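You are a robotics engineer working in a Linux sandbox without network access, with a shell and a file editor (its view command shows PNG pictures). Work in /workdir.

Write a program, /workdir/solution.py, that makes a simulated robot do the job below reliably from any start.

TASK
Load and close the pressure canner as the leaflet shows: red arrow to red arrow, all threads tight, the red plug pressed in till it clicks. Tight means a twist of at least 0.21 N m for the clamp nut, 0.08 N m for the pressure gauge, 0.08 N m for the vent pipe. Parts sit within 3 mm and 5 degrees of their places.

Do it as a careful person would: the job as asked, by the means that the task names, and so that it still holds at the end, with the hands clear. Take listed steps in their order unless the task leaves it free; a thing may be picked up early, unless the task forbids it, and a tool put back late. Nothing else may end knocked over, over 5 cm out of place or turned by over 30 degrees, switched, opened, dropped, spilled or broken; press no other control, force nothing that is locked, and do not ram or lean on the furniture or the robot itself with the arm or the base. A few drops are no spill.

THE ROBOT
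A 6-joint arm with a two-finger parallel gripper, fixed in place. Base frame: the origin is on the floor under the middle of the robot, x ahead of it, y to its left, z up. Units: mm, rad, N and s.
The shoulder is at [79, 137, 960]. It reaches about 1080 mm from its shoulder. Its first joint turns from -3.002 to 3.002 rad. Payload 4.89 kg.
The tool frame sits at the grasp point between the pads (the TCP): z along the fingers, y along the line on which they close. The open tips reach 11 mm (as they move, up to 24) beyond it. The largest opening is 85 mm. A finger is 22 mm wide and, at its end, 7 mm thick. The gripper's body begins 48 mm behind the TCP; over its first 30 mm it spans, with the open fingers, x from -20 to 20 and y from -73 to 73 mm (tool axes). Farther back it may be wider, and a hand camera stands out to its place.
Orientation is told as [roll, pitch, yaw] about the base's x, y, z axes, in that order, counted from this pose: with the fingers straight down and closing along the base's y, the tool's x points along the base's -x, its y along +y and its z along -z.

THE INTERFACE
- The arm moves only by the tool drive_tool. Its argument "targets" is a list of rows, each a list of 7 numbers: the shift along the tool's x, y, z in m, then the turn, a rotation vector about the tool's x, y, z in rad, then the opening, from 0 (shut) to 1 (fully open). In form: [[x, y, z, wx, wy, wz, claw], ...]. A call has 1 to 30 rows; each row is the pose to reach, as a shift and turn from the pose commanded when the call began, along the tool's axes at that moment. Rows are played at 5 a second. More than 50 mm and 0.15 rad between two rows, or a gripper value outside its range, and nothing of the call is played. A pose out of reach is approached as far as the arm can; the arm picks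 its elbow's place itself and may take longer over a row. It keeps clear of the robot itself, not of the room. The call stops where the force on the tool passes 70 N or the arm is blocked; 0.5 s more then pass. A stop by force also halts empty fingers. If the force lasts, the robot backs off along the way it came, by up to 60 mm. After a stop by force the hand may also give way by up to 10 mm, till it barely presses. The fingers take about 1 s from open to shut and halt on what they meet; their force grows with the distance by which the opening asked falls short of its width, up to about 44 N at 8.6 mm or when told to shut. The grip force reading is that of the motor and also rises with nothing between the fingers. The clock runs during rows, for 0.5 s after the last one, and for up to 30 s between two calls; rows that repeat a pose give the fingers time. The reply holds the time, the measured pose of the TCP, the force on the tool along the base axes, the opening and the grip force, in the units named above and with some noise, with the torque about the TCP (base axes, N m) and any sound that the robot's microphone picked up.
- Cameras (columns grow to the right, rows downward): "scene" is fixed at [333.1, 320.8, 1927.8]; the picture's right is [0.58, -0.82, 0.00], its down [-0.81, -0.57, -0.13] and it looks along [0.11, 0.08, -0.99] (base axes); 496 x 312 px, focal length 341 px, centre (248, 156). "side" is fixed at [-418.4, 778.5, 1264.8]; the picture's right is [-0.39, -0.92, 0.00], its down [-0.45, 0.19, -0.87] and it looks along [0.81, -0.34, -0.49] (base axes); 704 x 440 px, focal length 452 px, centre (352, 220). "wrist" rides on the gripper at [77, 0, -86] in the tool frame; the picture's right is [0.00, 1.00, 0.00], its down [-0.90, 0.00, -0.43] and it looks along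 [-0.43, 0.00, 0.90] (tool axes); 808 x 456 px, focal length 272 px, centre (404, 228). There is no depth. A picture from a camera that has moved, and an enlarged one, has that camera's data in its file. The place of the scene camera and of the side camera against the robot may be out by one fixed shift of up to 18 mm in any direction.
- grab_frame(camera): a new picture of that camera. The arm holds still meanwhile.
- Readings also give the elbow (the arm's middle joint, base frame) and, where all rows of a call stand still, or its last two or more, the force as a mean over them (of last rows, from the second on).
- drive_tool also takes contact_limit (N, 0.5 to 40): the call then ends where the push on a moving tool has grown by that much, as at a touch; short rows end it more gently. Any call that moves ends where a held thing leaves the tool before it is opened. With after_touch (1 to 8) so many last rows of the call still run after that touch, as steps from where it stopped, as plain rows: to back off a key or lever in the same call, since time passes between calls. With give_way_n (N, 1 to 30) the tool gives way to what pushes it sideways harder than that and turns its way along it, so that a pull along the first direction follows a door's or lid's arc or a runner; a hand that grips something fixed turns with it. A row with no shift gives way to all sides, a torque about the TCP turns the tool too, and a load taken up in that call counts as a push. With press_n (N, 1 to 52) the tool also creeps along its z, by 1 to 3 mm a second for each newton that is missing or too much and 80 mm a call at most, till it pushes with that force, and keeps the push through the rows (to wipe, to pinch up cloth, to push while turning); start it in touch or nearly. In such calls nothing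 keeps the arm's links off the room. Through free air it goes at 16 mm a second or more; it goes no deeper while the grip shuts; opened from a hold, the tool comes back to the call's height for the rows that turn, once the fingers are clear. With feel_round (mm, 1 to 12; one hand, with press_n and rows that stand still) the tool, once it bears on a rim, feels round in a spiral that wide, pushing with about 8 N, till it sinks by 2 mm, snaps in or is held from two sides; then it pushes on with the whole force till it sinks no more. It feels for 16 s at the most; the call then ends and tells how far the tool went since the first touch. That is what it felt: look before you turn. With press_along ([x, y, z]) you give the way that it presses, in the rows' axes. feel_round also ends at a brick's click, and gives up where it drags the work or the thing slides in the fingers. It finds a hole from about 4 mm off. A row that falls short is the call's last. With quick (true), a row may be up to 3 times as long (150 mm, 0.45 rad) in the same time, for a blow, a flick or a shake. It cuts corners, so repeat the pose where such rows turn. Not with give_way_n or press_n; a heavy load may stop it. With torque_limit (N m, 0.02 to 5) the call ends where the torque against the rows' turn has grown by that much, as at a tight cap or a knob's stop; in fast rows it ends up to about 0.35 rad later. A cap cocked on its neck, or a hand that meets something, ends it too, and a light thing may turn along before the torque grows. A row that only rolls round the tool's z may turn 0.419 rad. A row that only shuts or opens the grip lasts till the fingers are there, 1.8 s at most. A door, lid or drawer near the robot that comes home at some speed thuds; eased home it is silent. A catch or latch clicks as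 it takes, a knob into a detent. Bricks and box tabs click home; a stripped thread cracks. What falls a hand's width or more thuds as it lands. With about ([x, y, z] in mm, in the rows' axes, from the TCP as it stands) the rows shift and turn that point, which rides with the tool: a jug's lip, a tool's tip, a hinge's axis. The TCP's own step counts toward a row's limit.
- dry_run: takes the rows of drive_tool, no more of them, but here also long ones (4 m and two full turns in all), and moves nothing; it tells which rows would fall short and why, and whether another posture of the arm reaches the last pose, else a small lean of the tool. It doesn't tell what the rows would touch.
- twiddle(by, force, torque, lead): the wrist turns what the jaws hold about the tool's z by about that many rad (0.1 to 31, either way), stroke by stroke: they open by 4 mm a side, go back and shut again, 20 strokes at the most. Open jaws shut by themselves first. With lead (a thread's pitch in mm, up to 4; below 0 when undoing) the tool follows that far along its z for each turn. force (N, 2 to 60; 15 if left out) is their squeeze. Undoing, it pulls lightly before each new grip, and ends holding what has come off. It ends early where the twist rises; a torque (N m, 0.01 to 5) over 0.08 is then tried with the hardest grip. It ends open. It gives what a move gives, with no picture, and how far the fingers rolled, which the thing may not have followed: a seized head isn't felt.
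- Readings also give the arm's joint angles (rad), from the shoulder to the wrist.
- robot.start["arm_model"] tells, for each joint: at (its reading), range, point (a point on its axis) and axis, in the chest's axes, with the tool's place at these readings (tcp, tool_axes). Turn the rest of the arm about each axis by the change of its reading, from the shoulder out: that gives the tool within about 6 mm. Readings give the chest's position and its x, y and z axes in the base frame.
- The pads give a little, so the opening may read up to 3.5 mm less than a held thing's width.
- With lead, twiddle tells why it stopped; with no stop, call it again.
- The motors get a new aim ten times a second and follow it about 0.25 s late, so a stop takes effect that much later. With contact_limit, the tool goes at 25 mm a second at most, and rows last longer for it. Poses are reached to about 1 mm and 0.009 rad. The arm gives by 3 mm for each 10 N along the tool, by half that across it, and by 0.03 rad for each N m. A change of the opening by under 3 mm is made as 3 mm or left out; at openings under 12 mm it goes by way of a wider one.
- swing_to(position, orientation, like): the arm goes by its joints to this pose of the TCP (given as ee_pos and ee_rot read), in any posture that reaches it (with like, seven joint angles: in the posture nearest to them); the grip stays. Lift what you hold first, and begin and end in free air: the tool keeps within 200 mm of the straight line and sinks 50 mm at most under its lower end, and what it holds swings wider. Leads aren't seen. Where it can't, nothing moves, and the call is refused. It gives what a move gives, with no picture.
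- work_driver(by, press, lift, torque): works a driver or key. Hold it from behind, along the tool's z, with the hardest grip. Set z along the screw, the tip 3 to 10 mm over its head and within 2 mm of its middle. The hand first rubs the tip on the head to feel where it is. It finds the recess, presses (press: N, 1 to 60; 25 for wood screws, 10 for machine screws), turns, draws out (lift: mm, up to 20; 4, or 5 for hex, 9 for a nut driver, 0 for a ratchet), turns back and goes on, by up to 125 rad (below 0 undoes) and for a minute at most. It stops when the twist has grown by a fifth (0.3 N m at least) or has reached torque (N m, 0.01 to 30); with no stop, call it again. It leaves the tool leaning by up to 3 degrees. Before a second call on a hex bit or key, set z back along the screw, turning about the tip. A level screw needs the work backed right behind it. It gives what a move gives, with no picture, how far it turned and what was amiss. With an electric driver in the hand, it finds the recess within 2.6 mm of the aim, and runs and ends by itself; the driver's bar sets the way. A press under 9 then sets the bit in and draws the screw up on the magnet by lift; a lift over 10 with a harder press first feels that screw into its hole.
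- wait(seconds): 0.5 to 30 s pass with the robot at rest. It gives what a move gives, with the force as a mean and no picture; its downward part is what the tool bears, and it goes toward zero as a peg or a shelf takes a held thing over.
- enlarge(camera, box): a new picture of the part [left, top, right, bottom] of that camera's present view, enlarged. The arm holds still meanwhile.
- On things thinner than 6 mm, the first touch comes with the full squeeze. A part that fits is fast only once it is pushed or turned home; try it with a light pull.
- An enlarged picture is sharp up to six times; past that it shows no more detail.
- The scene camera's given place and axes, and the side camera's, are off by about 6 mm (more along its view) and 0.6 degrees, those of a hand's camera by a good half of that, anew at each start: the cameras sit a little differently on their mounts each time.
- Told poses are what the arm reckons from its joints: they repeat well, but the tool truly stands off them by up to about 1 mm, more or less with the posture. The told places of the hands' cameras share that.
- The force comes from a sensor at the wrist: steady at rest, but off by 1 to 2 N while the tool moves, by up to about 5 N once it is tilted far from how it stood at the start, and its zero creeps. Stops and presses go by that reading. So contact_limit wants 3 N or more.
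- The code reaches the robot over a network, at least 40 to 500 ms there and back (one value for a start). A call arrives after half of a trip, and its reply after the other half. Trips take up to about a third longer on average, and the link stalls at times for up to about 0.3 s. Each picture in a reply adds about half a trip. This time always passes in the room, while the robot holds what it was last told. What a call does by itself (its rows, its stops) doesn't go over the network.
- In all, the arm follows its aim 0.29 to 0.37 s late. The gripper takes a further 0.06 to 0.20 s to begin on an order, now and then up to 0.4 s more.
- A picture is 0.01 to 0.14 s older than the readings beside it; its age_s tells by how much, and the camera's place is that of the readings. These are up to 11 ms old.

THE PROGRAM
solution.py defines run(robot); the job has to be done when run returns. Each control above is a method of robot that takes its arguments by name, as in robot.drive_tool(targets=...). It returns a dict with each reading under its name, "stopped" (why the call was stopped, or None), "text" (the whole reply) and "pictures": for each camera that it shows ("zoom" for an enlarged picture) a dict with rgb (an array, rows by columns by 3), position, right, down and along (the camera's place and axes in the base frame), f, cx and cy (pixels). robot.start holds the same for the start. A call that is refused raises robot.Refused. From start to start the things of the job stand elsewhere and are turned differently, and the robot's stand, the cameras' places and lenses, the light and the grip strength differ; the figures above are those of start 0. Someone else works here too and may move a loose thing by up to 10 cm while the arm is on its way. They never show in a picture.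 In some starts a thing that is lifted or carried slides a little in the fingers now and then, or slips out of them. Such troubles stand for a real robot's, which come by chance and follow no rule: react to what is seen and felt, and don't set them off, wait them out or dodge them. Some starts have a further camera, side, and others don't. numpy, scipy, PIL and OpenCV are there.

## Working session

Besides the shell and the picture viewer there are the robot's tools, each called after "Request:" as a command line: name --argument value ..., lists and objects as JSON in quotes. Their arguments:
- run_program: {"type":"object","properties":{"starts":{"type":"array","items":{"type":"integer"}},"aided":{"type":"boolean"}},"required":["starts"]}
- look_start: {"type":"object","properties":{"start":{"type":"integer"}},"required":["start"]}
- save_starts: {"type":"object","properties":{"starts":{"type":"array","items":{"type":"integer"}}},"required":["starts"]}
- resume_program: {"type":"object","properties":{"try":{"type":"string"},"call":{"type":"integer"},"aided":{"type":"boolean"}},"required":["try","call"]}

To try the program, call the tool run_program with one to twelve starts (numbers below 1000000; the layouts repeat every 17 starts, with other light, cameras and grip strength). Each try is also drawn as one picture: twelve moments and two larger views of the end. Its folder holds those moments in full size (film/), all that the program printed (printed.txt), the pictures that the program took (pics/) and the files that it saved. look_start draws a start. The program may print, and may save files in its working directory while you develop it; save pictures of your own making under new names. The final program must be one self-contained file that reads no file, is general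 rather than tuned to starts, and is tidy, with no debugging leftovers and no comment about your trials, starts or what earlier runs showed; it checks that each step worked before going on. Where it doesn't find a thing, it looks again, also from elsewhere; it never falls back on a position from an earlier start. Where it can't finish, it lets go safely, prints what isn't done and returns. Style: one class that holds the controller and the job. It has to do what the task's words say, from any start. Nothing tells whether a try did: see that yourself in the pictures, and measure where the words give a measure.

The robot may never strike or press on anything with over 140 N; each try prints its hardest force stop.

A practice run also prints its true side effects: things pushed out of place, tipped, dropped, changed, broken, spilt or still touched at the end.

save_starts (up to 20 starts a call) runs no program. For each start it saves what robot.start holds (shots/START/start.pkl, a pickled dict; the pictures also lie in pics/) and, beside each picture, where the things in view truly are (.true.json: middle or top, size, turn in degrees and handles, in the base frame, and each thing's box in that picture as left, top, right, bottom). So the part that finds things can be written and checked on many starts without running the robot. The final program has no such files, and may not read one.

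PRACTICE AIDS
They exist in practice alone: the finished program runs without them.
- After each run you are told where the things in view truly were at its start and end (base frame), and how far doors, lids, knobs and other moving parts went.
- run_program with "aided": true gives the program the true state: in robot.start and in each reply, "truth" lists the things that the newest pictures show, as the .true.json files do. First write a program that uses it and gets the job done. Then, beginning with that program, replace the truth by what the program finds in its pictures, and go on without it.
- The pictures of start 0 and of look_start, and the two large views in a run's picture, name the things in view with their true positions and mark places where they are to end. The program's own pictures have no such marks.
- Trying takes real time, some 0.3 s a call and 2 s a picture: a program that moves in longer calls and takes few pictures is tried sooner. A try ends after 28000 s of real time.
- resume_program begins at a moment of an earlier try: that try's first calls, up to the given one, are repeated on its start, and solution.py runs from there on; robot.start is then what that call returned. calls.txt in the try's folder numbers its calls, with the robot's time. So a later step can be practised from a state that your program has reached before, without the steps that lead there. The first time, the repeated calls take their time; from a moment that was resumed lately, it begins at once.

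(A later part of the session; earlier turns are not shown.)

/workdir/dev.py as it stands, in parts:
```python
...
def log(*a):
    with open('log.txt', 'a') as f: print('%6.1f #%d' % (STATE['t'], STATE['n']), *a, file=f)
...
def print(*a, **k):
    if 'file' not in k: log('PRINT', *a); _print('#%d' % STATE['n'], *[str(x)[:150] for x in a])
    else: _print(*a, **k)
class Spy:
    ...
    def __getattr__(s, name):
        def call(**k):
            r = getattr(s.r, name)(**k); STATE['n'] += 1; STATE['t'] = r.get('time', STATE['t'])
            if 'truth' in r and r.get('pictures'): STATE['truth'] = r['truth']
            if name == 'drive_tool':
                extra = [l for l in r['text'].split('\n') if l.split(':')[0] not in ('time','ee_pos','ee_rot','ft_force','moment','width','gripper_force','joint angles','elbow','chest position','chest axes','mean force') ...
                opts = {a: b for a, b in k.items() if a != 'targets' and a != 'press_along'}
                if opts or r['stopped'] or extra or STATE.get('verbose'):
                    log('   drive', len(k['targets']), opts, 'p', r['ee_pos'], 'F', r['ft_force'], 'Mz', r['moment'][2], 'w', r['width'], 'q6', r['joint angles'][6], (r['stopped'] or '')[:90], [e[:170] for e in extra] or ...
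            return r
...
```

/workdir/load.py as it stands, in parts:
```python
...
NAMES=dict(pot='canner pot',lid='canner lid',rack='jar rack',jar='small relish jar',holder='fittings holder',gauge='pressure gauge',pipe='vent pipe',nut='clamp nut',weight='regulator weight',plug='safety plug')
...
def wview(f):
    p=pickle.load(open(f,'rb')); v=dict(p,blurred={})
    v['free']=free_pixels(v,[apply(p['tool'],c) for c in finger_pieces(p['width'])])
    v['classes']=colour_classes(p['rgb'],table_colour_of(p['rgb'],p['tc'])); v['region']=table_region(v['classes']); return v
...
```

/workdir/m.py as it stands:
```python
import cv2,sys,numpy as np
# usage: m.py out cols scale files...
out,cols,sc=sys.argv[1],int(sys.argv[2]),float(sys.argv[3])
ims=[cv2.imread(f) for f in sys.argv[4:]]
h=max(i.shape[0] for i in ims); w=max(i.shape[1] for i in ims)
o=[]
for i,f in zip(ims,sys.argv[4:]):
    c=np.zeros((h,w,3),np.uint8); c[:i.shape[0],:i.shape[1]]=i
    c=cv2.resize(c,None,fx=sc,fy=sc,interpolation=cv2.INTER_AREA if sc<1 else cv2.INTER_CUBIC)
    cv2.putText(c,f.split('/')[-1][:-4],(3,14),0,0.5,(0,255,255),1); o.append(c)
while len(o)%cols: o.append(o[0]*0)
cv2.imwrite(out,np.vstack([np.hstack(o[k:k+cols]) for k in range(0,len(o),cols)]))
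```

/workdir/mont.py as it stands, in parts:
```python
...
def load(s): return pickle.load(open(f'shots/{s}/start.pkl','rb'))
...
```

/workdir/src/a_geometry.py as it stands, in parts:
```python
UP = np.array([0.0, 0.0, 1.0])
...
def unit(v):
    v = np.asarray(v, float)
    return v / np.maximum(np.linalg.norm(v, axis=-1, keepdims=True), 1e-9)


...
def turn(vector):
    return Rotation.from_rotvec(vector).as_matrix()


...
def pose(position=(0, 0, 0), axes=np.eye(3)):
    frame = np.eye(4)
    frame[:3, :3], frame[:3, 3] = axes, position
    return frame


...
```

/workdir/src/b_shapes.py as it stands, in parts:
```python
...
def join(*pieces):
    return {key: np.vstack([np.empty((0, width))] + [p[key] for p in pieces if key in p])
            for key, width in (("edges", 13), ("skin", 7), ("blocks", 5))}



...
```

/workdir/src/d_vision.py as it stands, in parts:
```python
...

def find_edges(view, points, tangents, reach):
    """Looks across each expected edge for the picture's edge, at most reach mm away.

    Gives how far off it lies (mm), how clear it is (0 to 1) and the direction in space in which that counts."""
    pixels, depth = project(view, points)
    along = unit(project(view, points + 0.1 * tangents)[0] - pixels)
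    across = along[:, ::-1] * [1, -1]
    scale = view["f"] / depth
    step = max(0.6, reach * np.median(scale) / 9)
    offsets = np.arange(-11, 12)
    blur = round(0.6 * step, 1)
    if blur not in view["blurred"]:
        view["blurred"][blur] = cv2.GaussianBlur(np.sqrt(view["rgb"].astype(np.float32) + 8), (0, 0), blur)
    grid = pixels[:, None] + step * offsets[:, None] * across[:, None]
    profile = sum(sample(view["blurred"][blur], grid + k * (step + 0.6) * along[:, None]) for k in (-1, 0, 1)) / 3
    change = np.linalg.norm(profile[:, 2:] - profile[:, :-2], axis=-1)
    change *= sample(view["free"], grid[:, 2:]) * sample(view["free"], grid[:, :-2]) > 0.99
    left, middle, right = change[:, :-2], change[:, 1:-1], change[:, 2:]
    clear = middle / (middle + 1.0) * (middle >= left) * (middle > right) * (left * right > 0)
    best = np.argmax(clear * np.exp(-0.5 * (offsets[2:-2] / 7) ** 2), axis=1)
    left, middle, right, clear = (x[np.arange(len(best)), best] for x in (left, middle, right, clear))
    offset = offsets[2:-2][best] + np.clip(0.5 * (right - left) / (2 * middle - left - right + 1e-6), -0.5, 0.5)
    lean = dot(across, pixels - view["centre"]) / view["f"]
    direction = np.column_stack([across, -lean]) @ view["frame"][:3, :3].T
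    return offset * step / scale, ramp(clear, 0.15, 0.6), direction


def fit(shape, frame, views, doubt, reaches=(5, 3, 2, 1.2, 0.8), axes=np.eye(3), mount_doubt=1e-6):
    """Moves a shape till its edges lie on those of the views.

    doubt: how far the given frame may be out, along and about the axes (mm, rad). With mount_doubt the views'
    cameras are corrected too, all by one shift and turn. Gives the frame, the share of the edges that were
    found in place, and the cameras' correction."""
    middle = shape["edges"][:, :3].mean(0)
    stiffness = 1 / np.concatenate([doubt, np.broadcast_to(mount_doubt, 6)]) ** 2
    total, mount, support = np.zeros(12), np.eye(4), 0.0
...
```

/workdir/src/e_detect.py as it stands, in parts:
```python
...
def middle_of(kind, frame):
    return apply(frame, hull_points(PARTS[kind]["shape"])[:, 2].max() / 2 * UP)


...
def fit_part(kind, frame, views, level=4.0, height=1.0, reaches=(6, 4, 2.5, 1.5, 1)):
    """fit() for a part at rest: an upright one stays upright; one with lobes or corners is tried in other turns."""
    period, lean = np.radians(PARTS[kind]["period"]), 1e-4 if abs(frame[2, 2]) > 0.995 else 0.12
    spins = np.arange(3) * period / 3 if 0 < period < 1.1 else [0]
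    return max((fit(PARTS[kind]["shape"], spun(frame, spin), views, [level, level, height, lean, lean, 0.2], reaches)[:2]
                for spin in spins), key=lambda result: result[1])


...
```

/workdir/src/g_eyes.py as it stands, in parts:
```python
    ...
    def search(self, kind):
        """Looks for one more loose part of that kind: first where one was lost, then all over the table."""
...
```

```bash
cd /workdir && sed -i "s/and not l.startswith('stopped in')\]/and not l.startswith('stopped in') and not l.startswith('joints allow')]/" dev.py && cat > lg.sh <<'E'
#!/bin/bash
# lg.sh run from_pattern nlines
sed -e 's/"joints allow[^"]*",* *//; s/\[\]$//; s/stopped in row \([0-9]*\): the \([a-z]*\)[^[]*/STOP\1 \2 /' runs/$1/log.txt | grep -A$3 -m1 -- "$2" | cut -c1-220
E
chmod +x lg.sh; ./lg.sh 008_start2 "#568 canner" 22; echo; ./lg.sh 008_start4 "#281    height" 34
```

```text
1270.6 #568 canner sup 0.49 d [-1.1  0.9 -0.1] tilt 0.0 dyaw 0.1 ERR [-0.9  0.5 -1.4] tilt 0/0 yaw -40/-41
1273.2 #569    drive 4 {} p [570.8, 580.2, 917.4] F [0.3, 0.7, -1.4] Mz -0.03 w 44.4 q6 0.12  
1276.2 #570    drive 12 {'contact_limit': 6} p [570.0, 580.6, 908.0] F [0.1, 0.8, -1.5] Mz -0.04 w 44.4 q6 0.122 STOP11 force 
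1276.2 #570    height over seat 6.2 off [-0.8   0.62]
1276.2 #570    height over seat 6.2 off [-0.8   0.62]
1277.9 #571    drive 2 {} p [570.7, 579.6, 908.0] F [0.4, 0.5, -0.6] Mz -0.04 w 54.5 q6 0.12  ['heard: thud']
1279.6 #572    drive 4 {} p [572.9, 580.1, 906.3] F [-0.1, 0.2, -0.7] Mz -0.04 w 54.5 q6 0.119  
1282.1 #573    drive 8 {} p [573.2, 580.3, 906.4] F [0.3, 0.1, -1.1] Mz -0.04 w 54.5 q6 -2.801  
1286.3 #576    drive 2 {} p [573.2, 580.3, 906.4] F [0.1, 0.2, -0.5] Mz -0.04 w 40.5 q6 -2.798  
1290.4 #577    drive 14 {'torque_limit': 0.06300000000000001} p [573.4, 580.4, 905.4] F [0.6, 0.1, -1.2] Mz -0.02 w 40.5 q6 2.899  
1291.9 #578    drive 2 {} p [573.4, 580.4, 905.4] F [-0.1, 0.2, -1.0] Mz -0.04 w 54.5 q6 2.899  
1293.7 #579    drive 4 {} p [573.4, 580.4, 905.4] F [0.3, 0.2, -1.1] Mz -0.02 w 54.5 q6 2.899  
1297.2 #580    drive 13 {} p [573.4, 580.4, 905.4] F [0.3, 1.0, -0.7] Mz -0.02 w 54.5 q6 -2.335  
1301.4 #583    drive 2 {} p [573.4, 580.4, 905.5] F [0.1, 1.3, -0.7] Mz -0.03 w 40.5 q6 -2.332  
1304.9 #584    drive 13 {'torque_limit': 0.06300000000000001} p [573.5, 580.4, 903.9] F [0.0, 0.1, -0.5] Mz -0.03 w 40.5 q6 2.906  
1306.6 #585    drive 2 {} p [573.5, 580.5, 903.9] F [-0.1, -0.2, -0.6] Mz -0.03 w 54.5 q6 2.904  
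1308.3 #586    drive 4 {} p [573.5, 580.5, 904.0] F [-0.3, -0.1, -0.6] Mz -0.03 w 54.5 q6 2.904  
1311.9 #587    drive 13 {} p [573.5, 580.5, 903.9] F [0.0, 1.0, -1.0] Mz -0.04 w 54.5 q6 -2.335  
1315.9 #590    drive 2 {} p [573.5, 580.5, 903.9] F [-0.1, 0.7, -1.1] Mz -0.04 w 40.5 q6 -2.332  
1319.4 #591    drive 13 {'torque_limit': 0.06300000000000001} p [573.3, 580.6, 903.5] F [-0.2, 0.3, -1.0] Mz -0.04 w 40.5 q6 2.901  
1320.9 #592    drive 2 {} p [573.3, 580.6, 903.5] F [0.0, -0.2, -1.5] Mz -0.03 w 54.5 q6 2.901  
1322.7 #593    drive 4 {} p [573.2, 580.6, 903.5] F [0.1, 0.3, -1.7] Mz -0.03 w 54.5 q6 2.901  
1326.2 #594    drive 13 {} p [573.1, 580.7, 903.5] F [-0.2, 0.4, -0.9] Mz -0.02 w 54.5 q6 -2.335  

 588.0 #281    height over seat 5.4 off [0.63 0.41]
 588.0 #281    height over seat 5.4 off [0.63 0.41]
 589.6 #282    drive 2 {} p [437.7, 742.9, 884.6] F [-0.3, -0.3, -0.2] Mz 0.02 w 41.6 q6 0.033  
 591.2 #283    drive 4 {} p [437.5, 742.8, 884.6] F [-0.2, -0.6, 0.0] Mz 0.03 w 41.6 q6 0.035  
 593.4 #284    drive 7 {} p [436.9, 742.6, 884.3] F [-0.2, -0.4, -0.3] Mz 0.02 w 41.6 q6 -2.681  
 597.9 #287    drive 2 {} p [437.0, 742.6, 884.5] F [-0.3, -0.5, -0.6] Mz 0.02 w 31.5 q6 -2.679  
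 601.5 #288    drive 14 {'torque_limit': 0.14850000000000002} p [437.0, 741.7, 883.2] F [-0.4, -2.9, -0.4] Mz 0.05 w 31.5 q6 2.899  
 603.1 #289    drive 2 {} p [436.7, 742.5, 883.4] F [-0.2, -0.8, -0.5] Mz -0.01 w 40.7 q6 2.901  
 604.7 #290    drive 4 {} p [436.7, 742.5, 883.3] F [-0.4, -0.5, -0.5] Mz -0.01 w 40.7 q6 2.901  
 608.4 #291    drive 14 {} p [436.5, 742.6, 883.2] F [-0.5, -0.7, -0.5] Mz 0.02 w 40.7 q6 -2.754  
 612.9 #294    drive 2 {} p [436.7, 742.4, 883.3] F [-0.1, -0.9, -0.4] Mz 0.05 w 31.5 q6 -2.754  
 616.6 #295    drive 14 {'torque_limit': 0.14850000000000002} p [437.2, 742.0, 882.1] F [1.1, -3.5, -0.3] Mz 0.05 w 31.5 q6 2.902  
 618.2 #296    drive 2 {} p [436.7, 742.9, 882.1] F [-0.4, -0.5, -0.6] Mz 0.02 w 40.7 q6 2.904  
 619.8 #297    drive 4 {} p [436.7, 742.9, 882.1] F [-0.2, -0.4, -0.7] Mz 0.01 w 40.7 q6 2.904  
 623.4 #298    drive 14 {} p [436.9, 742.7, 881.9] F [-0.3, -0.3, -0.5] Mz 0.02 w 40.7 q6 -2.758  
 627.3 #301    drive 2 {} p [436.9, 742.5, 881.9] F [-0.3, -0.5, -0.4] Mz 0.04 w 31.5 q6 -2.756  
 630.9 #302    drive 14 {'torque_limit': 0.14850000000000002} p [437.2, 742.3, 880.7] F [0.1, -3.8, -0.6] Mz 0.05 w 31.5 q6 2.901  
 632.3 #303    drive 2 {} p [436.8, 743.0, 881.0] F [-0.4, -0.5, -0.3] Mz 0.02 w 40.7 q6 2.904  
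 633.9 #304    drive 4 {} p [436.8, 743.0, 881.0] F [-0.5, -0.4, -0.2] Mz 0.03 w 40.7 q6 2.904  
 637.5 #305    drive 14 {} p [436.8, 743.0, 880.9] F [-0.4, -0.1, 0.0] Mz 0.02 w 40.7 q6 -2.754  
 642.0 #308    drive 2 {} p [437.1, 742.8, 881.0] F [-0.4, -0.3, -0.1] Mz 0.03 w 31.5 q6 -2.752  
 645.6 #309    drive 14 {'torque_limit': 0.14850000000000002} p [437.3, 742.3, 880.1] F [1.1, -3.0, -0.2] Mz 0.04 w 31.5 q6 2.901  
 647.1 #310    drive 2 {} p [437.0, 742.6, 879.9] F [0.0, -0.4, -0.3] Mz 0.01 w 40.7 q6 2.904  
 648.7 #311    drive 4 {} p [437.0, 742.5, 879.9] F [-0.2, -0.5, -0.3] Mz 0.0 w 40.7 q6 2.904  
 652.3 #312    drive 14 {} p [436.9, 742.6, 879.6] F [-0.3, -0.3, -0.3] Mz 0.02 w 40.7 q6 -2.756  
 656.8 #315    drive 2 {} p [437.1, 742.5, 879.9] F [-0.3, -0.5, -0.3] Mz 0.04 w 31.5 q6 -2.756  
 660.4 #316    drive 14 {'torque_limit': 0.14850000000000002} p [437.5, 742.5, 878.6] F [0.3, -0.8, -0.3] Mz 0.06 w 31.5 q6 2.896  
 662.0 #317    drive 2 {} p [437.5, 742.5, 878.6] F [-0.2, -0.6, -0.4] Mz 0.0 w 40.7 q6 2.896  
 663.6 #318    drive 4 {} p [437.5, 742.5, 878.6] F [-0.2, -0.6, -0.4] Mz 0.0 w 40.7 q6 2.896  
 667.2 #319    drive 14 {} p [437.3, 742.6, 878.8] F [-0.1, -1.0, -0.5] Mz 0.02 w 40.7 q6 -2.756  
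 671.8 #322    drive 2 {} p [437.3, 742.8, 878.9] F [-0.5, -0.8, -0.5] Mz 0.01 w 31.5 q6 -2.754  
 675.8 #323    drive 14 {'torque_limit': 0.14850000000000002} p [437.3, 742.8, 877.8] F [2.1, 1.6, -0.4] Mz 0.07 w 31.5 q6 2.899  
 677.4 #324    drive 2 {} p [437.3, 742.8, 877.8] F [-0.8, -0.6, -0.4] Mz 0.01 w 40.5 q6 2.901  
 679.0 #325    drive 4 {} p [437.6, 742.7, 878.7] F [-0.7, -0.4, 0.0] Mz 0.0 w 40.5 q6 2.901  
 682.6 #326    drive 14 {} p [436.9, 742.2, 879.0] F [-0.4, -0.4, -0.1] Mz 0.02 w 40.5 q6 -2.756  
```

```bash
cd /workdir && ls runs/008_start2/o5* runs/008_start2/o03* && python m.py v/a.png 2 1 runs/008_start2/o033_cal.jpg runs/008_start2/o178_can.jpg runs/008_start2/o568_can.jpg runs/008_start4/o593_can.jpg
```

```text
runs/008_start2/o033_cal.jpg
runs/008_start2/o552_insp.jpg
runs/008_start2/o561_pre.jpg
runs/008_start2/o568_can.jpg
runs/008_start2/o568_hold.jpg
```

View /workdir/v/a.png

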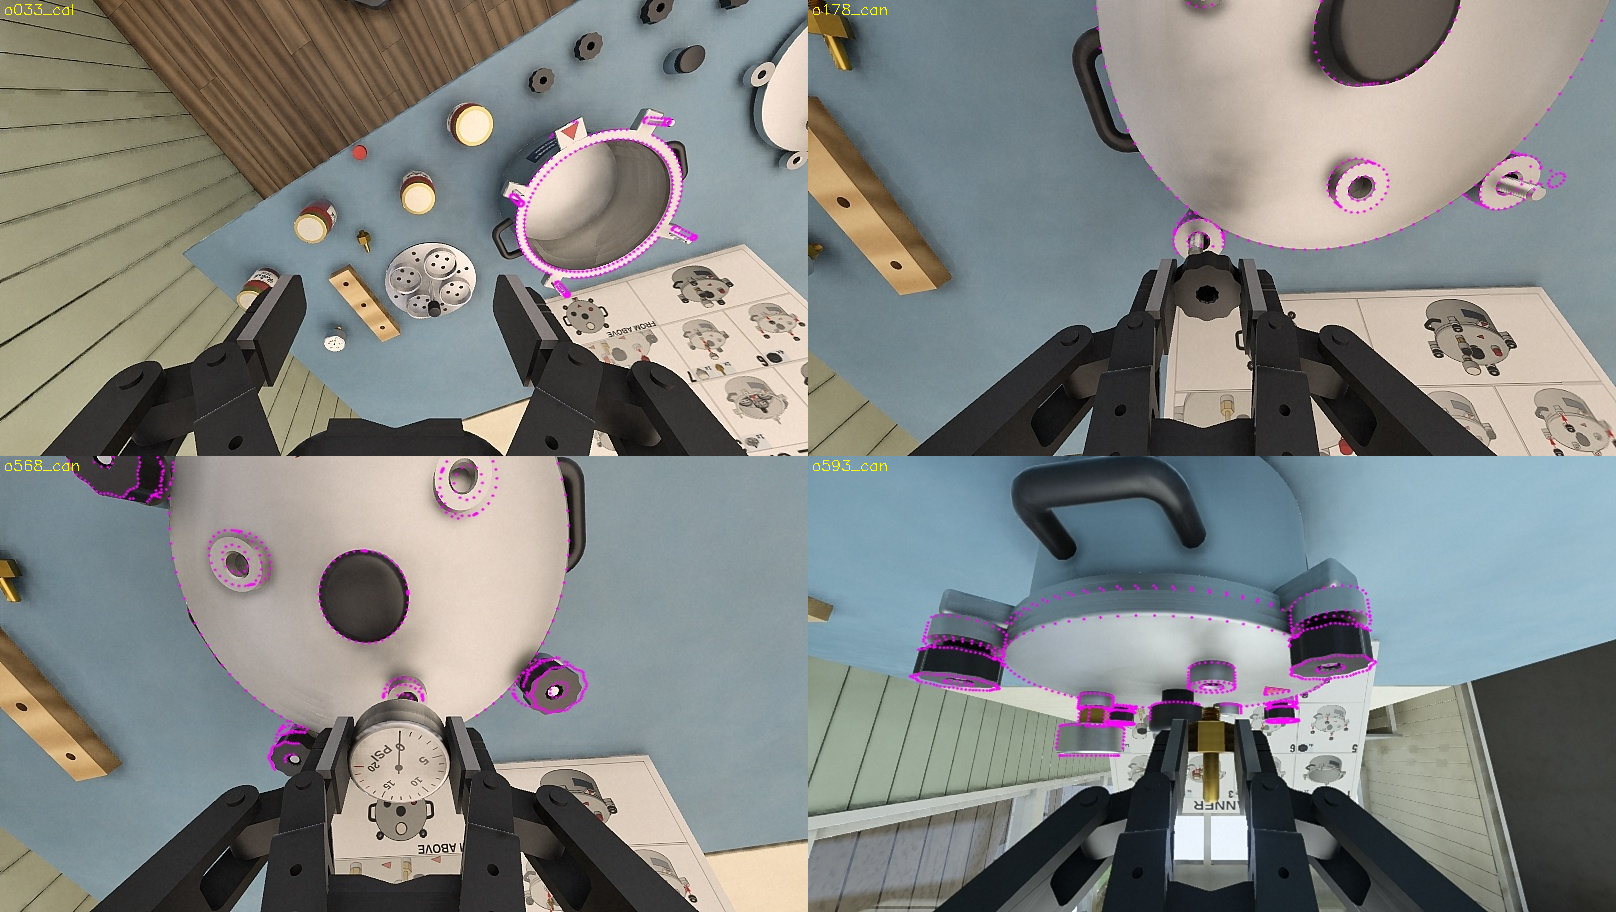

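```bash
cd /workdir && python - <<'E'
from load import *
for run in ('008_start4','008_start1'):
    fs=sorted(glob.glob(f'runs/{run}/w*.pkl')); last={}
    for f in fs:
        for t in pickle.load(open(f,'rb'))['truth']:
            z=round(t['centre'][2],1)
            if t['tilt']<2 or 'pipe' in t['name']: last.setdefault(t['name'],{}).setdefault(z,0); last[t['name']][z]+=1
    for k,v in last.items(): print(k,{z:n for z,n in v.items() if n>1})
print(pickle.load(open(fs[-1],'rb'))['truth'][0])
E
grep -E "height over|hold|canner|inspect|calib|tighten|PRINT" runs/008_start1/log.txt | grep -v drive | awk '!s[$0]++' | sed -n '24,75p' | cut -c1-130
```

```text
canner pot {800.0: 79}
jar rack {779.0: 16, 785.0: 61}
small relish jar {770.0: 118, 781.0: 194, 916.0: 2}
canner lid {761.0: 42, 859.0: 30, 861.0: 5}
regulator weight {748.0: 79}
clamp nut {743.0: 222, 888.0: 2, 858.0: 90}
pressure gauge {756.0: 68, 879.0: 10}
vent pipe {745.0: 73, 880.0: 5}
safety plug {746.0: 78}
fittings holder {745.0: 27}
leaflet {868.0: 40}
canner pot {800.0: 78}
jar rack {779.0: 15, 785.0: 61}
small relish jar {770.0: 114, 917.0: 2, 781.0: 194}
canner lid {761.0: 41, 859.0: 30, 860.0: 5}
regulator weight {748.0: 78}
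clamp nut {743.0: 218, 858.0: 90, 887.0: 2}
pressure gauge {756.0: 67, 879.0: 10}
vent pipe {745.0: 72, 880.0: 5}
safety plug {746.0: 77}
fittings holder {745.0: 28}
leaflet {868.0: 34}
{'name': 'canner pot', 'centre': [509.0, 594.0, 800.0], 'size': [276.0, 236.0, 131.0], 'yaw': -36.0, 'tilt': 0, 'foot_top_z': [735.0, 866.0]}
 379.5 #151 hold sup 0.81 d [-0.4  0.5 -0.5] tilt 0.1 dyaw 0.0 ERR [ 0.1  0.7 -3.1] tilt 0/0 yaw -35/-35
 379.5 #151 canner sup 0.66 d [-0.4  0.3 -0. ] tilt 0.0 dyaw -0.0 ERR [ 0.   2.5 -0.8] tilt 0/0 yaw -35/-35
 384.9 #154 hold sup 0.78 d [-0.1  0.2  0.5] tilt 0.1 dyaw 0.0 ERR [ 0.7  1.  -2.6] tilt 0/0 yaw -35/-35
 392.5 #156    height over seat -0.7 off [ 0.67 -0.2 ]
 397.7 #160 inspect sup 0.83 d [ 0.5 -0.3 -0.8] tilt 0.1 dyaw 0.2 ERR [ 0.1  1.6 -1.7] tilt 0/0 yaw -35/-35
 431.4 #175 hold sup 0.86 d [2.  2.3 2.5] tilt 2.7 dyaw -0.0 ERR [ 1.3  1.8 -2.4] tilt 1/0 yaw 8/-28
 431.4 #175 canner sup 0.81 d [ 0.6 -0.4 -0.1] tilt 0.0 dyaw 0.1 ERR [ 0.6  2.1 -0.9] tilt 0/0 yaw -35/-35
 438.1 #177    height over seat 5.2 off [ 0.86 -0.09]
 581.1 #253 tighten False zero 0.003 last 0.313
 603.2 #267 tighten True zero 0.013 last 0.357
 608.5 #271 inspect sup 0.75 d [ 0.4 -0.9 -1.6] tilt 0.2 dyaw -3.0 ERR [ 0.5  0.8 -1.5] tilt 0/0 yaw -26/-100
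 643.0 #287 hold sup 0.88 d [1.6 2.9 2. ] tilt 2.6 dyaw 0.9 ERR [ 2.2  3.4 -5.7] tilt 2/0 yaw 18/162
 643.0 #287 canner sup 0.70 d [-1.   0.2 -0. ] tilt 0.0 dyaw -0.2 ERR [-0.4  2.4 -0.9] tilt 0/0 yaw -35/-35
 649.3 #289    height over seat 11.0 off [-0.33 -0.12]
 652.9 #290    height over seat 2.4 off [1.69 0.68]
 686.5 #307 tighten False zero 0.010 last 0.010
 711.4 #323 tighten False zero 0.007 last 0.007
 734.3 #339 tighten False zero 0.020 last 0.020
 756.4 #355 tighten False zero 0.000 last 0.000
 779.8 #371 tighten False zero 0.023 last 0.023
 803.3 #387 tighten False zero 0.013 last 0.013
 827.1 #403 tighten False zero -0.003 last -0.003
 850.3 #419 tighten False zero 0.007 last 0.007
 873.9 #435 tighten False zero -0.007 last -0.007
 899.4 #451 tighten False zero 0.010 last 0.010
 933.3 #473 tighten True zero -0.013 last 0.550
 938.5 #477 inspect sup 0.72 d [ 0.7 -0.4 -2.8] tilt 0.2 dyaw 1.9 ERR [ 1.1  0.7 -2.7] tilt 0/0 yaw -21/161
 971.5 #492 hold sup 0.83 d [ 0.5  1.2 -1.7] tilt 1.7 dyaw 0.0 ERR [ 1.4  2.6 -3.9] tilt 1/0 yaw 1/-106
 971.5 #492 canner sup 0.61 d [-0.2  1.  -0.1] tilt 0.0 dyaw -0.4 ERR [-0.7  2.4 -1. ] tilt 0/0 yaw -35/-36
 978.4 #494    height over seat 4.2 off [0.94 0.51]
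1104.2 #556 tighten True zero -0.010 last 0.330
1109.5 #560 inspect sup 0.73 d [ 0.3 -0.8 -2.4] tilt 0.5 dyaw -1.6 ERR [ 0.5  0.9 -2.4] tilt 0/0 yaw -25/-134
1143.4 #575 hold sup 0.83 d [2.  2.2 2.7] tilt 3.0 dyaw 0.0 ERR [ 1.5  1.4 -2.1] tilt 1/0 yaw -22/-59
1143.4 #575 canner sup 0.68 d [-0.1 -1.3 -0.2] tilt 0.0 dyaw 0.4 ERR [ 0.3  1.1 -1.2] tilt 0/0 yaw -35/-36
1150.1 #577    height over seat 5.8 off [ 0.29 -0.29]
1276.6 #637 tighten True zero 0.007 last 0.350
1281.7 #641 inspect sup 0.74 d [ 0.2 -1.3 -2.9] tilt 0.3 dyaw -2.3 ERR [ 0.7  0.3 -3.1] tilt 0/0 yaw -13/-87
1318.5 #657 hold sup 0.64 d [ 0.6  0.6 -0.6] tilt 1.5 dyaw -0.1 ERR [ 1.2  0.3 -1.8] tilt 1/1 yaw 136/48
1318.5 #657 canner sup 0.72 d [-0.1  0.9 -0.2] tilt 0.0 dyaw -0.5 ERR [ 0.1  2.1 -1.4] tilt 0/0 yaw -35/-36
1324.7 #659    height over seat 1.9 off [ 0.08 -0.12]
1396.1 #697 tighten True zero 0.020 last 0.620
1401.2 #701 inspect sup 0.68 d [0.2 0.4 0.2] tilt 0.1 dyaw -0.0 ERR [ 0.8  1.3 -0.7] tilt 0/0 yaw -35/48
1436.8 #716 hold sup 0.56 d [ 0.7  0.4 -0.8] tilt 2.6 dyaw 0.9 ERR [0.1 0.  0.4] tilt 2/1 yaw 133/-134
1436.8 #716 canner sup 0.54 d [-0.6 -0.3 -0.1] tilt 0.0 dyaw 0.0 ERR [-0.5  0.8 -1.4] tilt 0/0 yaw -35/-36
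1443.0 #718    height over seat 3.9 off [ 0.51 -0.2 ]
1531.9 #760 tighten True zero 0.010 last 0.597
1536.9 #764 inspect sup 0.69 d [ 0.7  0.4 -0.5] tilt 0.0 dyaw 0.2 ERR [ 0.7  1.2 -1.5] tilt 0/0 yaw -15/-134
1570.5 #780 hold sup 0.64 d [-0.8 -0.6 -0.4] tilt 2.0 dyaw -0.0 ERR [ 0.5  0.5 -1.3] tilt 1/2 yaw 17/95
1570.5 #780 canner sup 0.58 d [ 0.1  0.7 -0.1] tilt 0.0 dyaw -0.2 ERR [-0.4  1.5 -1.5] tilt 0/0 yaw -36/-36
1576.8 #782    height over seat 0.9 off [ 0.47 -0.02]
1597.3 #790 PRINT Trying again: the plug does not click.
1619.2 #799 PRINT Trying again: the plug does not click.
```

```bash
cd /workdir && ./lg.sh 008_start1 "#290    height" 28 | cut -c1-170; echo ...; ./lg.sh 008_start1 "#451 tighten" 22| cut -c1-170;  echo ...; ./lg.sh 008_start1 "#686 " 10| cut -c1-170; grep -h heard runs/008_start*/log.txt | grep -o "heard[^']*" | sort | uniq -c
```

```text
 652.9 #290    height over seat 2.4 off [1.69 0.68]
 654.6 #291    drive 2 {} p [400.1, 583.1, 883.7] F [-0.1, 0.3, 0.7] Mz 0.02 w 40.5 q6 -0.113  
 656.3 #292    drive 4 {} p [399.6, 583.9, 879.8] F [-0.4, 0.2, 0.2] Mz 0.03 w 40.5 q6 -0.106  
 658.5 #293    drive 6 {} p [399.7, 584.0, 879.7] F [-0.2, -0.1, -0.1] Mz 0.03 w 40.5 q6 -2.307  
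 663.0 #296    drive 2 {} p [399.9, 582.4, 879.9] F [-1.3, -6.3, 1.1] Mz 0.0 w 31.6 q6 -2.304  
 666.5 #297    drive 13 {'torque_limit': 0.14850000000000002} p [399.6, 582.6, 878.7] F [-0.4, -6.5, 0.9] Mz 0.05 w 31.6 q6 2.899  
 668.7 #298    drive 2 {} p [399.6, 582.6, 878.7] F [-0.4, -0.5, 0.2] Mz 0.02 w 40.8 q6 2.899  
 670.4 #299    drive 4 {} p [399.6, 582.6, 878.7] F [-0.9, -0.1, 0.3] Mz 0.02 w 40.8 q6 2.899  
 674.2 #300    drive 14 {} p [399.6, 584.2, 878.3] F [0.0, 0.6, 0.2] Mz 0.01 w 40.8 q6 -2.756  
 678.7 #303    drive 2 {} p [400.4, 583.0, 878.8] F [1.1, -3.9, 0.8] Mz 0.0 w 31.6 q6 -2.752  
 682.7 #304    drive 14 {'torque_limit': 0.14850000000000002} p [399.7, 583.7, 877.5] F [0.0, -0.3, 0.1] Mz -0.09 w 31.6 q6 2.819 STOP14 torque 
 684.2 #305    drive 2 {} p [399.7, 583.7, 877.6] F [-0.6, -0.2, 0.0] Mz -0.04 w 31.6 q6 2.812  
 685.4 #306    drive 1 {} p [399.8, 583.6, 877.6] F [-0.5, -0.3, 0.2] Mz 0.09 w 31.6 q6 2.892  
 686.5 #307    drive 1 {} p [399.9, 583.6, 877.5] F [-0.3, 0.0, 0.2] Mz 0.08 w 31.6 q6 2.971  
 686.5 #307 tighten False zero 0.010 last 0.010
 688.1 #308    drive 2 {} p [399.8, 583.6, 877.5] F [-0.7, 0.5, 0.2] Mz 0.02 w 40.5 q6 2.971  
 689.8 #309    drive 4 {} p [399.6, 584.5, 877.3] F [-0.5, 0.2, 0.3] Mz 0.02 w 40.5 q6 2.971  
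 693.6 #310    drive 14 {} p [399.1, 583.7, 877.2] F [-0.6, 0.1, -0.3] Mz 0.0 w 40.5 q6 -2.681  
 698.0 #313    drive 2 {} p [399.7, 583.0, 877.7] F [0.2, -2.8, 0.1] Mz -0.01 w 31.6 q6 -2.684  
 700.5 #314    drive 14 {'torque_limit': 0.14850000000000002} p [399.4, 582.8, 877.5] F [-0.2, -0.6, -0.1] Mz -0.09 w 31.6 q6 -0.494 STOP7 torque 
 702.1 #315    drive 2 {} p [399.4, 582.8, 877.5] F [-0.7, 0.0, 0.1] Mz 0.01 w 31.6 q6 -0.494  
 703.3 #316    drive 1 {} p [399.4, 582.8, 877.5] F [-0.5, 0.3, 0.1] Mz 0.13 w 31.6 q6 -0.419  
 704.5 #317    drive 1 {} p [399.4, 582.8, 877.5] F [0.0, -0.2, 0.1] Mz 0.11 w 31.6 q6 -0.339  
 705.6 #318    drive 1 {} p [399.4, 582.8, 877.5] F [-0.7, -0.2, 0.1] Mz 0.1 w 31.6 q6 -0.262  
 706.7 #319    drive 1 {} p [399.4, 582.7, 877.5] F [0.0, -0.2, -0.3] Mz 0.11 w 31.6 q6 -0.176  
 707.9 #320    drive 1 {} p [399.4, 582.8, 877.5] F [-0.2, -0.5, -0.1] Mz 0.08 w 31.6 q6 -0.098  
 709.1 #321    drive 1 {} p [399.4, 582.8, 877.5] F [-0.5, 0.0, -0.8] Mz 0.06 w 31.6 q6 -0.019  
 710.2 #322    drive 1 {} p [399.4, 582.8, 877.4] F [-0.6, 0.0, 0.3] Mz 0.03 w 31.6 q6 0.061  
 711.4 #323    drive 1 {} p [399.4, 582.8, 877.4] F [-0.1, 0.1, -0.1] Mz 0.04 w 31.6 q6 0.141  
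...
 899.4 #451 tighten False zero 0.010 last 0.010
 901.0 #452    drive 2 {} p [399.4, 583.6, 876.1] F [-0.1, 0.1, -0.3] Mz 0.0 w 40.1 q6 2.271  
 902.7 #453    drive 4 {} p [399.3, 583.4, 877.3] F [-0.4, 0.4, -0.4] Mz -0.01 w 40.5 q6 2.271  
 906.2 #454    drive 13 {} p [399.5, 584.2, 877.8] F [-0.3, 0.1, 0.3] Mz -0.01 w 40.5 q6 -2.759  
 910.8 #457    drive 2 {} p [399.6, 583.7, 877.9] F [1.0, -2.6, -0.4] Mz 0.0 w 30.3 q6 -2.756  
 915.0 #458    drive 14 {'torque_limit': 0.14850000000000002} p [399.0, 583.4, 876.9] F [-0.2, -0.1, 0.2] Mz -0.1 w 30.3 q6 0.927 STOP10 torque 
 916.6 #459    drive 2 {} p [399.0, 583.4, 876.9] F [0.0, 0.2, 0.1] Mz 0.0 w 30.3 q6 0.925  
 917.7 #460    drive 1 {} p [399.0, 583.4, 876.9] F [-0.8, -0.2, 0.2] Mz 0.13 w 30.3 q6 1.0  
 918.9 #461    drive 1 {} p [399.0, 583.5, 876.9] F [-0.5, 0.0, 0.5] Mz 0.09 w 30.3 q6 1.079  
 920.0 #462    drive 1 {} p [399.0, 583.5, 876.9] F [-0.7, -0.5, 0.9] Mz 0.14 w 30.3 q6 1.154  
 921.2 #463    drive 1 {} p [399.0, 583.5, 876.9] F [0.2, 0.4, 0.3] Mz 0.12 w 30.3 q6 1.237  
 922.4 #464    drive 1 {} p [399.0, 583.5, 876.9] F [-0.5, 0.3, -0.4] Mz 0.11 w 30.3 q6 1.319  
 923.6 #465    drive 1 {} p [399.0, 583.5, 876.9] F [-0.5, -0.2, 0.1] Mz 0.16 w 30.3 q6 1.395  
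 924.8 #466    drive 1 {} p [399.0, 583.6, 876.8] F [0.3, 0.3, -0.2] Mz 0.17 w 30.3 q6 1.48  
 925.9 #467    drive 1 {} p [399.0, 583.6, 876.8] F [0.0, 0.3, 0.0] Mz 0.14 w 30.3 q6 1.557  
 927.0 #468    drive 1 {} p [399.0, 583.6, 876.8] F [-0.7, 0.3, 0.4] Mz 0.16 w 30.3 q6 1.641  
 928.2 #469    drive 1 {} p [399.0, 583.6, 876.8] F [-0.5, -0.4, 0.5] Mz 0.14 w 30.3 q6 1.716  
 929.4 #470    drive 1 {} p [399.0, 583.6, 876.8] F [0.9, 0.9, -0.2] Mz 0.16 w 30.3 q6 1.796  
 930.5 #471    drive 1 {} p [398.9, 583.8, 876.8] F [-0.1, 0.7, 0.1] Mz 0.62 w 30.9 q6 1.861  
 933.3 #473 tighten True zero -0.013 last 0.550
 935.0 #474    drive 2 {} p [399.0, 583.8, 876.8] F [-0.5, 0.0, 0.2] Mz -0.01 w 40.8 q6 1.883  
 936.8 #475    drive 4 {} p [399.4, 583.1, 916.8] F [-0.4, -0.2, -0.1] Mz -0.02 w 40.8 q6 1.881  
 938.5 #476    drive 2 {} p [399.3, 583.1, 916.7] F [-0.6, -0.3, -0.4] Mz -0.02 w 59.5 q6 1.881  
...
1379.9 #686    drive 2 {} p [553.6, 655.6, 901.1] F [-0.6, -3.0, 0.5] Mz 0.02 w 44.5 q6 -2.339  
1382.7 #687    drive 13 {'torque_limit': 0.06300000000000001} p [553.6, 655.1, 900.1] F [-1.1, -1.1, 0.1] Mz -0.09 w 44.9 q6 0.876 STOP10 torque 
1384.2 #688    drive 2 {} p [553.6, 655.1, 900.2] F [-0.7, -0.2, 0.1] Mz 0.0 w 44.9 q6 0.876  
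1385.4 #689    drive 1 {} p [553.6, 655.1, 900.2] F [-0.8, -0.8, 0.2] Mz 0.15 w 44.9 q6 0.949  
1389.4 #692    drive 1 {} p [553.6, 655.1, 900.1] F [-0.4, 0.0, -0.3] Mz 0.15 w 44.9 q6 1.025  
1393.3 #695    drive 1 {} p [553.6, 655.1, 900.1] F [0.1, -0.3, 0.0] Mz 0.61 w 44.9 q6 1.089  
1396.1 #697 tighten True zero 0.020 last 0.620
1397.9 #698    drive 2 {} p [553.6, 655.1, 900.1] F [0.0, -0.1, 0.2] Mz 0.01 w 54.4 q6 1.112  
1399.7 #699    drive 4 {} p [553.6, 655.6, 940.8] F [-0.3, -0.3, -0.3] Mz 0.0 w 54.4 q6 1.112  
1401.2 #700    drive 2 {} p [553.7, 655.6, 940.7] F [-0.3, 0.0, -0.6] Mz 0.0 w 60.5 q6 1.112  
1401.2 #701 inspect sup 0.68 d [0.2 0.4 0.2] tilt 0.1 dyaw -0.0 ERR [ 0.8  1.3 -0.7] tilt 0/0 yaw -35/48
      2 heard: snap
      1 heard: thud
```

```bash
cd /workdir && cat > tw.py <<'E'
import re,sys
for run in sys.argv[1:]:
    print(run); line=''
    for l in open(f'runs/{run}/log.txt'):
        if '==== install' in l:
            if '|' in line: print(line)
            line=l.split('install')[1].strip()+': '
        m=re.search(r"drive (\d+) (\{.*?\}) p \[.*?, .*?, (.*?)\] F (\[.*?\]) Mz (\S+) w (\S+) q6 (\S+)",l)
        if m:
            if 'torque' in m[2]: line+=' |%.1f:%.2f%s'%(float(m[7]),float(m[5]),'!' if 'stopped' in l else '')
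            elif m[1]=='1': line+=' %d'%round(100*float(m[5]))
    if '|' in line: print(line)
E
python tw.py 008_start1 008_start4 008_start2 | cut -c1-700
```

```text
008_start1
nut 0:  |2.9:-0.02 |2.9:0.03 |2.9:0.05 |2.9:0.04 |2.9:0.04 |2.9:0.03 |1.8:-0.09! 13 1 16 17 18 20 20 28 34 36 41 38 39 50 |-2.7:-0.03! 52 54
nut 1:  |2.9:0.05 |2.8:-0.09! 9 8 |-0.5:-0.09! 13 11 10 11 8 6 3 4 |-1.5:-0.07! 11 10 9 8 9 6 5 4 |-1.6:-0.06! 12 12 12 10 11 8 8 5 |-0.5:-0.08! 12 12 11 13 11 10 7 4 |-0.5:-0.07! 10 11 9 7 8 7 5 3 |-0.6:-0.07! 9 13 12 10 7 7 6 6 |-1.7:-0.08! 9 11 12 10 9 5 7 6 |-0.6:-0.08! 8 12 10 10 10 11 5 5 |1.6:-0.07! 5 5 4 3 6 3 6 6 |0.9:-0.10! 13 9 14 12 11 16 17 14 16 14 16 62
nut 2:  |2.9:0.03 |2.9:0.03 |2.9:0.03 |2.9:0.04 |2.9:0.02 |2.9:0.03 |1.7:-0.21! 31 37 49 47
nut 3:  |2.9:0.05 |2.9:0.03 |2.9:0.04 |2.9:0.03 |2.9:0.04 |2.9:0.05 |1.8:-0.20! 30 34 45 54
gauge 0:  |2.9:0.03 |2.9:0.02 |2.9:0.02 |0.9:-0.09! 15 15 61
pipe 0:  |2.9:0.03 |2.9:0.03 |2.9:0.04 |1.2:-0.06! 12 16 14 61
008_start4
nut 0:  |2.9:0.03 |2.9:0.04 |2.9:0.05 |2.9:0.05 |2.9:0.04 |2.9:0.05 |1.3:-0.02! 12 14 15 17 19 20 23 29 34 34 39 38 47 51
nut 1:  |2.9:0.05 |2.9:0.05 |2.9:0.05 |2.9:0.04 |2.9:0.06 |2.9:0.07 |1.0:-0.10! 13 17 19 16 25 27 32 42 49 53
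nut 2:  |2.9:0.04 |2.9:0.04 |2.9:0.04 |2.9:0.03 |2.9:0.03 |2.9:0.06 |1.4:-0.03! 10 15 19 26 36 46 49 59
nut 3:  |2.9:0.05 |2.9:0.06 |2.9:0.06 |2.9:0.05 |2.9:0.03 |2.9:0.05 |1.6:-0.26! 38 46 53
gauge 0:  |2.9:0.04 |2.9:0.03 |2.9:0.03 |0.2:-0.07! 13 16 17
pipe 0:  |2.9:0.04 |2.9:0.03 |2.9:0.02 |0.3:-0.08! 13 15 17
008_start2
nut 0:  |2.9:-0.03 |2.9:-0.01 |2.9:-0.02 |2.9:-0.02 |2.9:-0.01 |2.9:-0.01 |1.7:-0.18! 16 20 27 34 34 27 38 43 48 56
nut 1:  |2.9:0.00 |2.9:0.00 |2.9:0.01 |2.9:0.00 |2.6:-0.13! 8 9 10 8 8 |2.9:0.00 |0.9:-0.13! 11 10 12 13 14 13 16 15 18 16 24 26 37 58
nut 2:  |2.9:-0.02 |2.9:-0.01 |2.9:-0.01 |2.9:-0.01 |2.9:-0.01 |2.9:0.00 |1.7:-0.02! 0 7 11 17 23 32 47 48
nut 3:  |2.9:0.01 |2.9:-0.01 |2.9:0.00 |2.9:0.01 |2.9:0.00 |2.9:0.00 |1.7:-0.05! 2 7 10 12 27 29 45 54
gauge 0:  |2.9:-0.02 |2.9:-0.03 |2.9:-0.04 |2.9:-0.02 |2.9:-0.04 |2.9:-0.05 |2.9:-0.04 |2.9:-0.03 |2.9:-0.03 |2.9:-0.04 |2.9:-0.03 |2.9:-0.03 |2.9:-0.04 |2.9:-0.04 |2.9:-0.04 |2.9:-0.02 |2.9:-0.04 |2.9:-0.03 |2.9:-0.04 |2.9:-0.02 |2.9:-0.03 |2.9:-0.03 |2.9:-0.04 |2.9:-0.03 |2.9:-0.03 |2.9:-0.04 |2.9:-0.04 |2.9:-0.05 |2.9:-0.04 |2.9:-0.04 |2.9:-0.04 |2.9:-0.04 |2.9:-0.04 |2.9:-0.05 |2.9:-0.05 |2.9:-0.06
```

```bash
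cd /workdir && cat > t_bias.py <<'E'
from load import *
import re
src=open('src/d_vision.py').read()
i=src.index('def find_edges'); j=src.index('def fit(')
base=src[i:j]
def variant(p):
    s=base.replace('np.sqrt(view["rgb"].astype(np.float32) + 8)','view["rgb"].astype(np.float32)')
    s=s.replace('    change = np.linalg.norm(profile[:, 2:] - profile[:, :-2], axis=-1)\n',
      '    roots = np.sqrt(profile + 8)\n    change = np.linalg.norm(roots[:, 2:] - roots[:, :-2], axis=-1)\n    lin = np.linalg.norm(profile[:, 2:]**%f - profile[:, :-2]**%f, axis=-1)\n'%(p,p))
    s=s.replace('    left, middle, right, clear = (x[np.arange(len(best)), best] for x in (left, middle, right, clear))',
      '    left, middle, right, clear = (x[np.arange(len(best)), best] for x in (lin[:, :-2], lin[:, 1:-1], lin[:, 2:], clear))')
    s=s.replace('(2 * middle - left - right + 1e-6), -0.5, 0.5)','np.maximum(2 * middle - left - right, 1e-6), -1, 1)')
    return s
for name,code in (('old',base),('0.5',variant(0.5)),('1',variant(1)),('1.6',variant(1.6))):
    exec(code)
    for run in ('008_start1','008_start2','008_start4'):
        out={}
        for l in open(f'runs/{run}/log.txt'):
            if '==== install' in l: kind=l.split()[-2]
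            m=re.search(r'#(\d+) pregrasp',l)
            if m and kind!='pipe':
                v=wview(f'runs/{run}/w%03d.pkl'%int(m[1]))
                t=min([t for t in v['truth'] if t['name']==NAMES[kind]],key=lambda t:np.linalg.norm(t['centre']-v['tool'][:3,3]))
                fr=pose((*t['centre'][:2],735),turn(np.radians(t['yaw'])*UP))
                f,s=fit_part(kind,fr,[v],level=8,height=8)
                ray=unit(middle_of(kind,fr)-v['frame'][:3,3])
                out.setdefault(kind,[]).append(((f-fr)[:3,3]@ray,s))
        print(name,run[-1],'  '.join('%s %.1f/%.2f'%(k,*np.mean(x,0)) for k,x in out.items()))
E
python t_bias.py
```

```text
old 1 rack 1.1/0.83  jar 0.6/0.75  lid 1.8/0.82  nut 2.8/0.84  gauge 0.2/0.63  plug 5.4/1.00
old 2 rack 0.9/0.92  jar 0.9/0.88  lid 1.3/0.85  nut 1.4/0.95  gauge 0.5/0.73
old 4 rack 0.0/0.92  jar -0.5/0.84  lid 0.5/0.82  nut 0.9/0.99  gauge 1.6/0.69  plug 1.5/1.00
0.5 1 rack 1.1/0.83  jar 0.6/0.75  lid 1.8/0.82  nut 2.8/0.84  gauge 0.2/0.63  plug 5.4/1.00
0.5 2 rack 0.9/0.92  jar 0.9/0.88  lid 1.3/0.85  nut 1.4/0.95  gauge 0.5/0.73
0.5 4 rack 0.0/0.92  jar -0.5/0.84  lid 0.5/0.82  nut 0.9/0.99  gauge 1.6/0.69  plug 1.5/1.00
1 1 rack 1.1/0.83  jar 0.6/0.75  lid 1.8/0.82  nut 2.8/0.84  gauge 0.2/0.63  plug 5.4/1.00
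1 2 rack 0.9/0.92  jar 0.9/0.88  lid 1.3/0.85  nut 1.4/0.95  gauge 0.5/0.73
1 4 rack 0.0/0.92  jar -0.5/0.84  lid 0.5/0.82  nut 0.9/0.99  gauge 1.6/0.69  plug 1.5/1.00
1.6 1 rack 1.1/0.83  jar 0.6/0.75  lid 1.8/0.82  nut 2.8/0.84  gauge 0.2/0.63  plug 5.4/1.00
1.6 2 rack 0.9/0.92  jar 0.9/0.88  lid 1.3/0.85  nut 1.4/0.95  gauge 0.5/0.73
1.6 4 rack 0.0/0.92  jar -0.5/0.84  lid 0.5/0.82  nut 0.9/0.99  gauge 1.6/0.69  plug 1.5/1.00
```

```bash
cd /workdir && sed -i 's/^    exec(code)/    import load; exec(code, load.__dict__)/' t_bias.py && python t_bias.py
```

```text
old 1 rack 1.1/0.83  jar 0.6/0.75  lid 1.8/0.82  nut 2.8/0.84  gauge 0.2/0.63  plug 5.4/1.00
old 2 rack 0.9/0.92  jar 0.9/0.88  lid 1.3/0.85  nut 1.4/0.95  gauge 0.5/0.73
old 4 rack 0.0/0.92  jar -0.5/0.84  lid 0.5/0.82  nut 0.9/0.99  gauge 1.6/0.69  plug 1.5/1.00
0.5 1 rack 1.1/0.80  jar 0.6/0.75  lid 1.8/0.82  nut 2.8/0.78  gauge 0.3/0.61  plug 5.8/1.00
0.5 2 rack 0.9/0.92  jar 0.8/0.88  lid 1.3/0.86  nut 1.5/0.95  gauge 0.4/0.74
0.5 4 rack 0.0/0.92  jar -0.5/0.84  lid 0.5/0.82  nut 1.0/0.98  gauge 1.6/0.68  plug 1.8/1.00
1 1 rack 1.2/0.88  jar 1.0/0.76  lid 1.9/0.82  nut 2.4/0.89  gauge 0.5/0.61  plug 4.2/1.00
1 2 rack 0.9/0.92  jar 1.0/0.87  lid 1.3/0.86  nut 1.4/0.96  gauge 0.4/0.74
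1 4 rack 0.0/0.92  jar -0.3/0.85  lid 0.5/0.82  nut 0.9/0.99  gauge 1.6/0.69  plug 1.1/1.00
1.6 1 rack 1.3/0.87  jar 1.4/0.76  lid 1.9/0.82  nut 2.0/0.89  gauge 1.2/0.56  plug 2.4/1.00
1.6 2 rack 0.9/0.92  jar 1.2/0.87  lid 1.3/0.86  nut 1.1/0.96  gauge 0.7/0.74
1.6 4 rack 0.0/0.92  jar -0.1/0.85  lid 0.5/0.82  nut 0.6/0.99  gauge 1.6/0.66  plug 0.1/1.00
```

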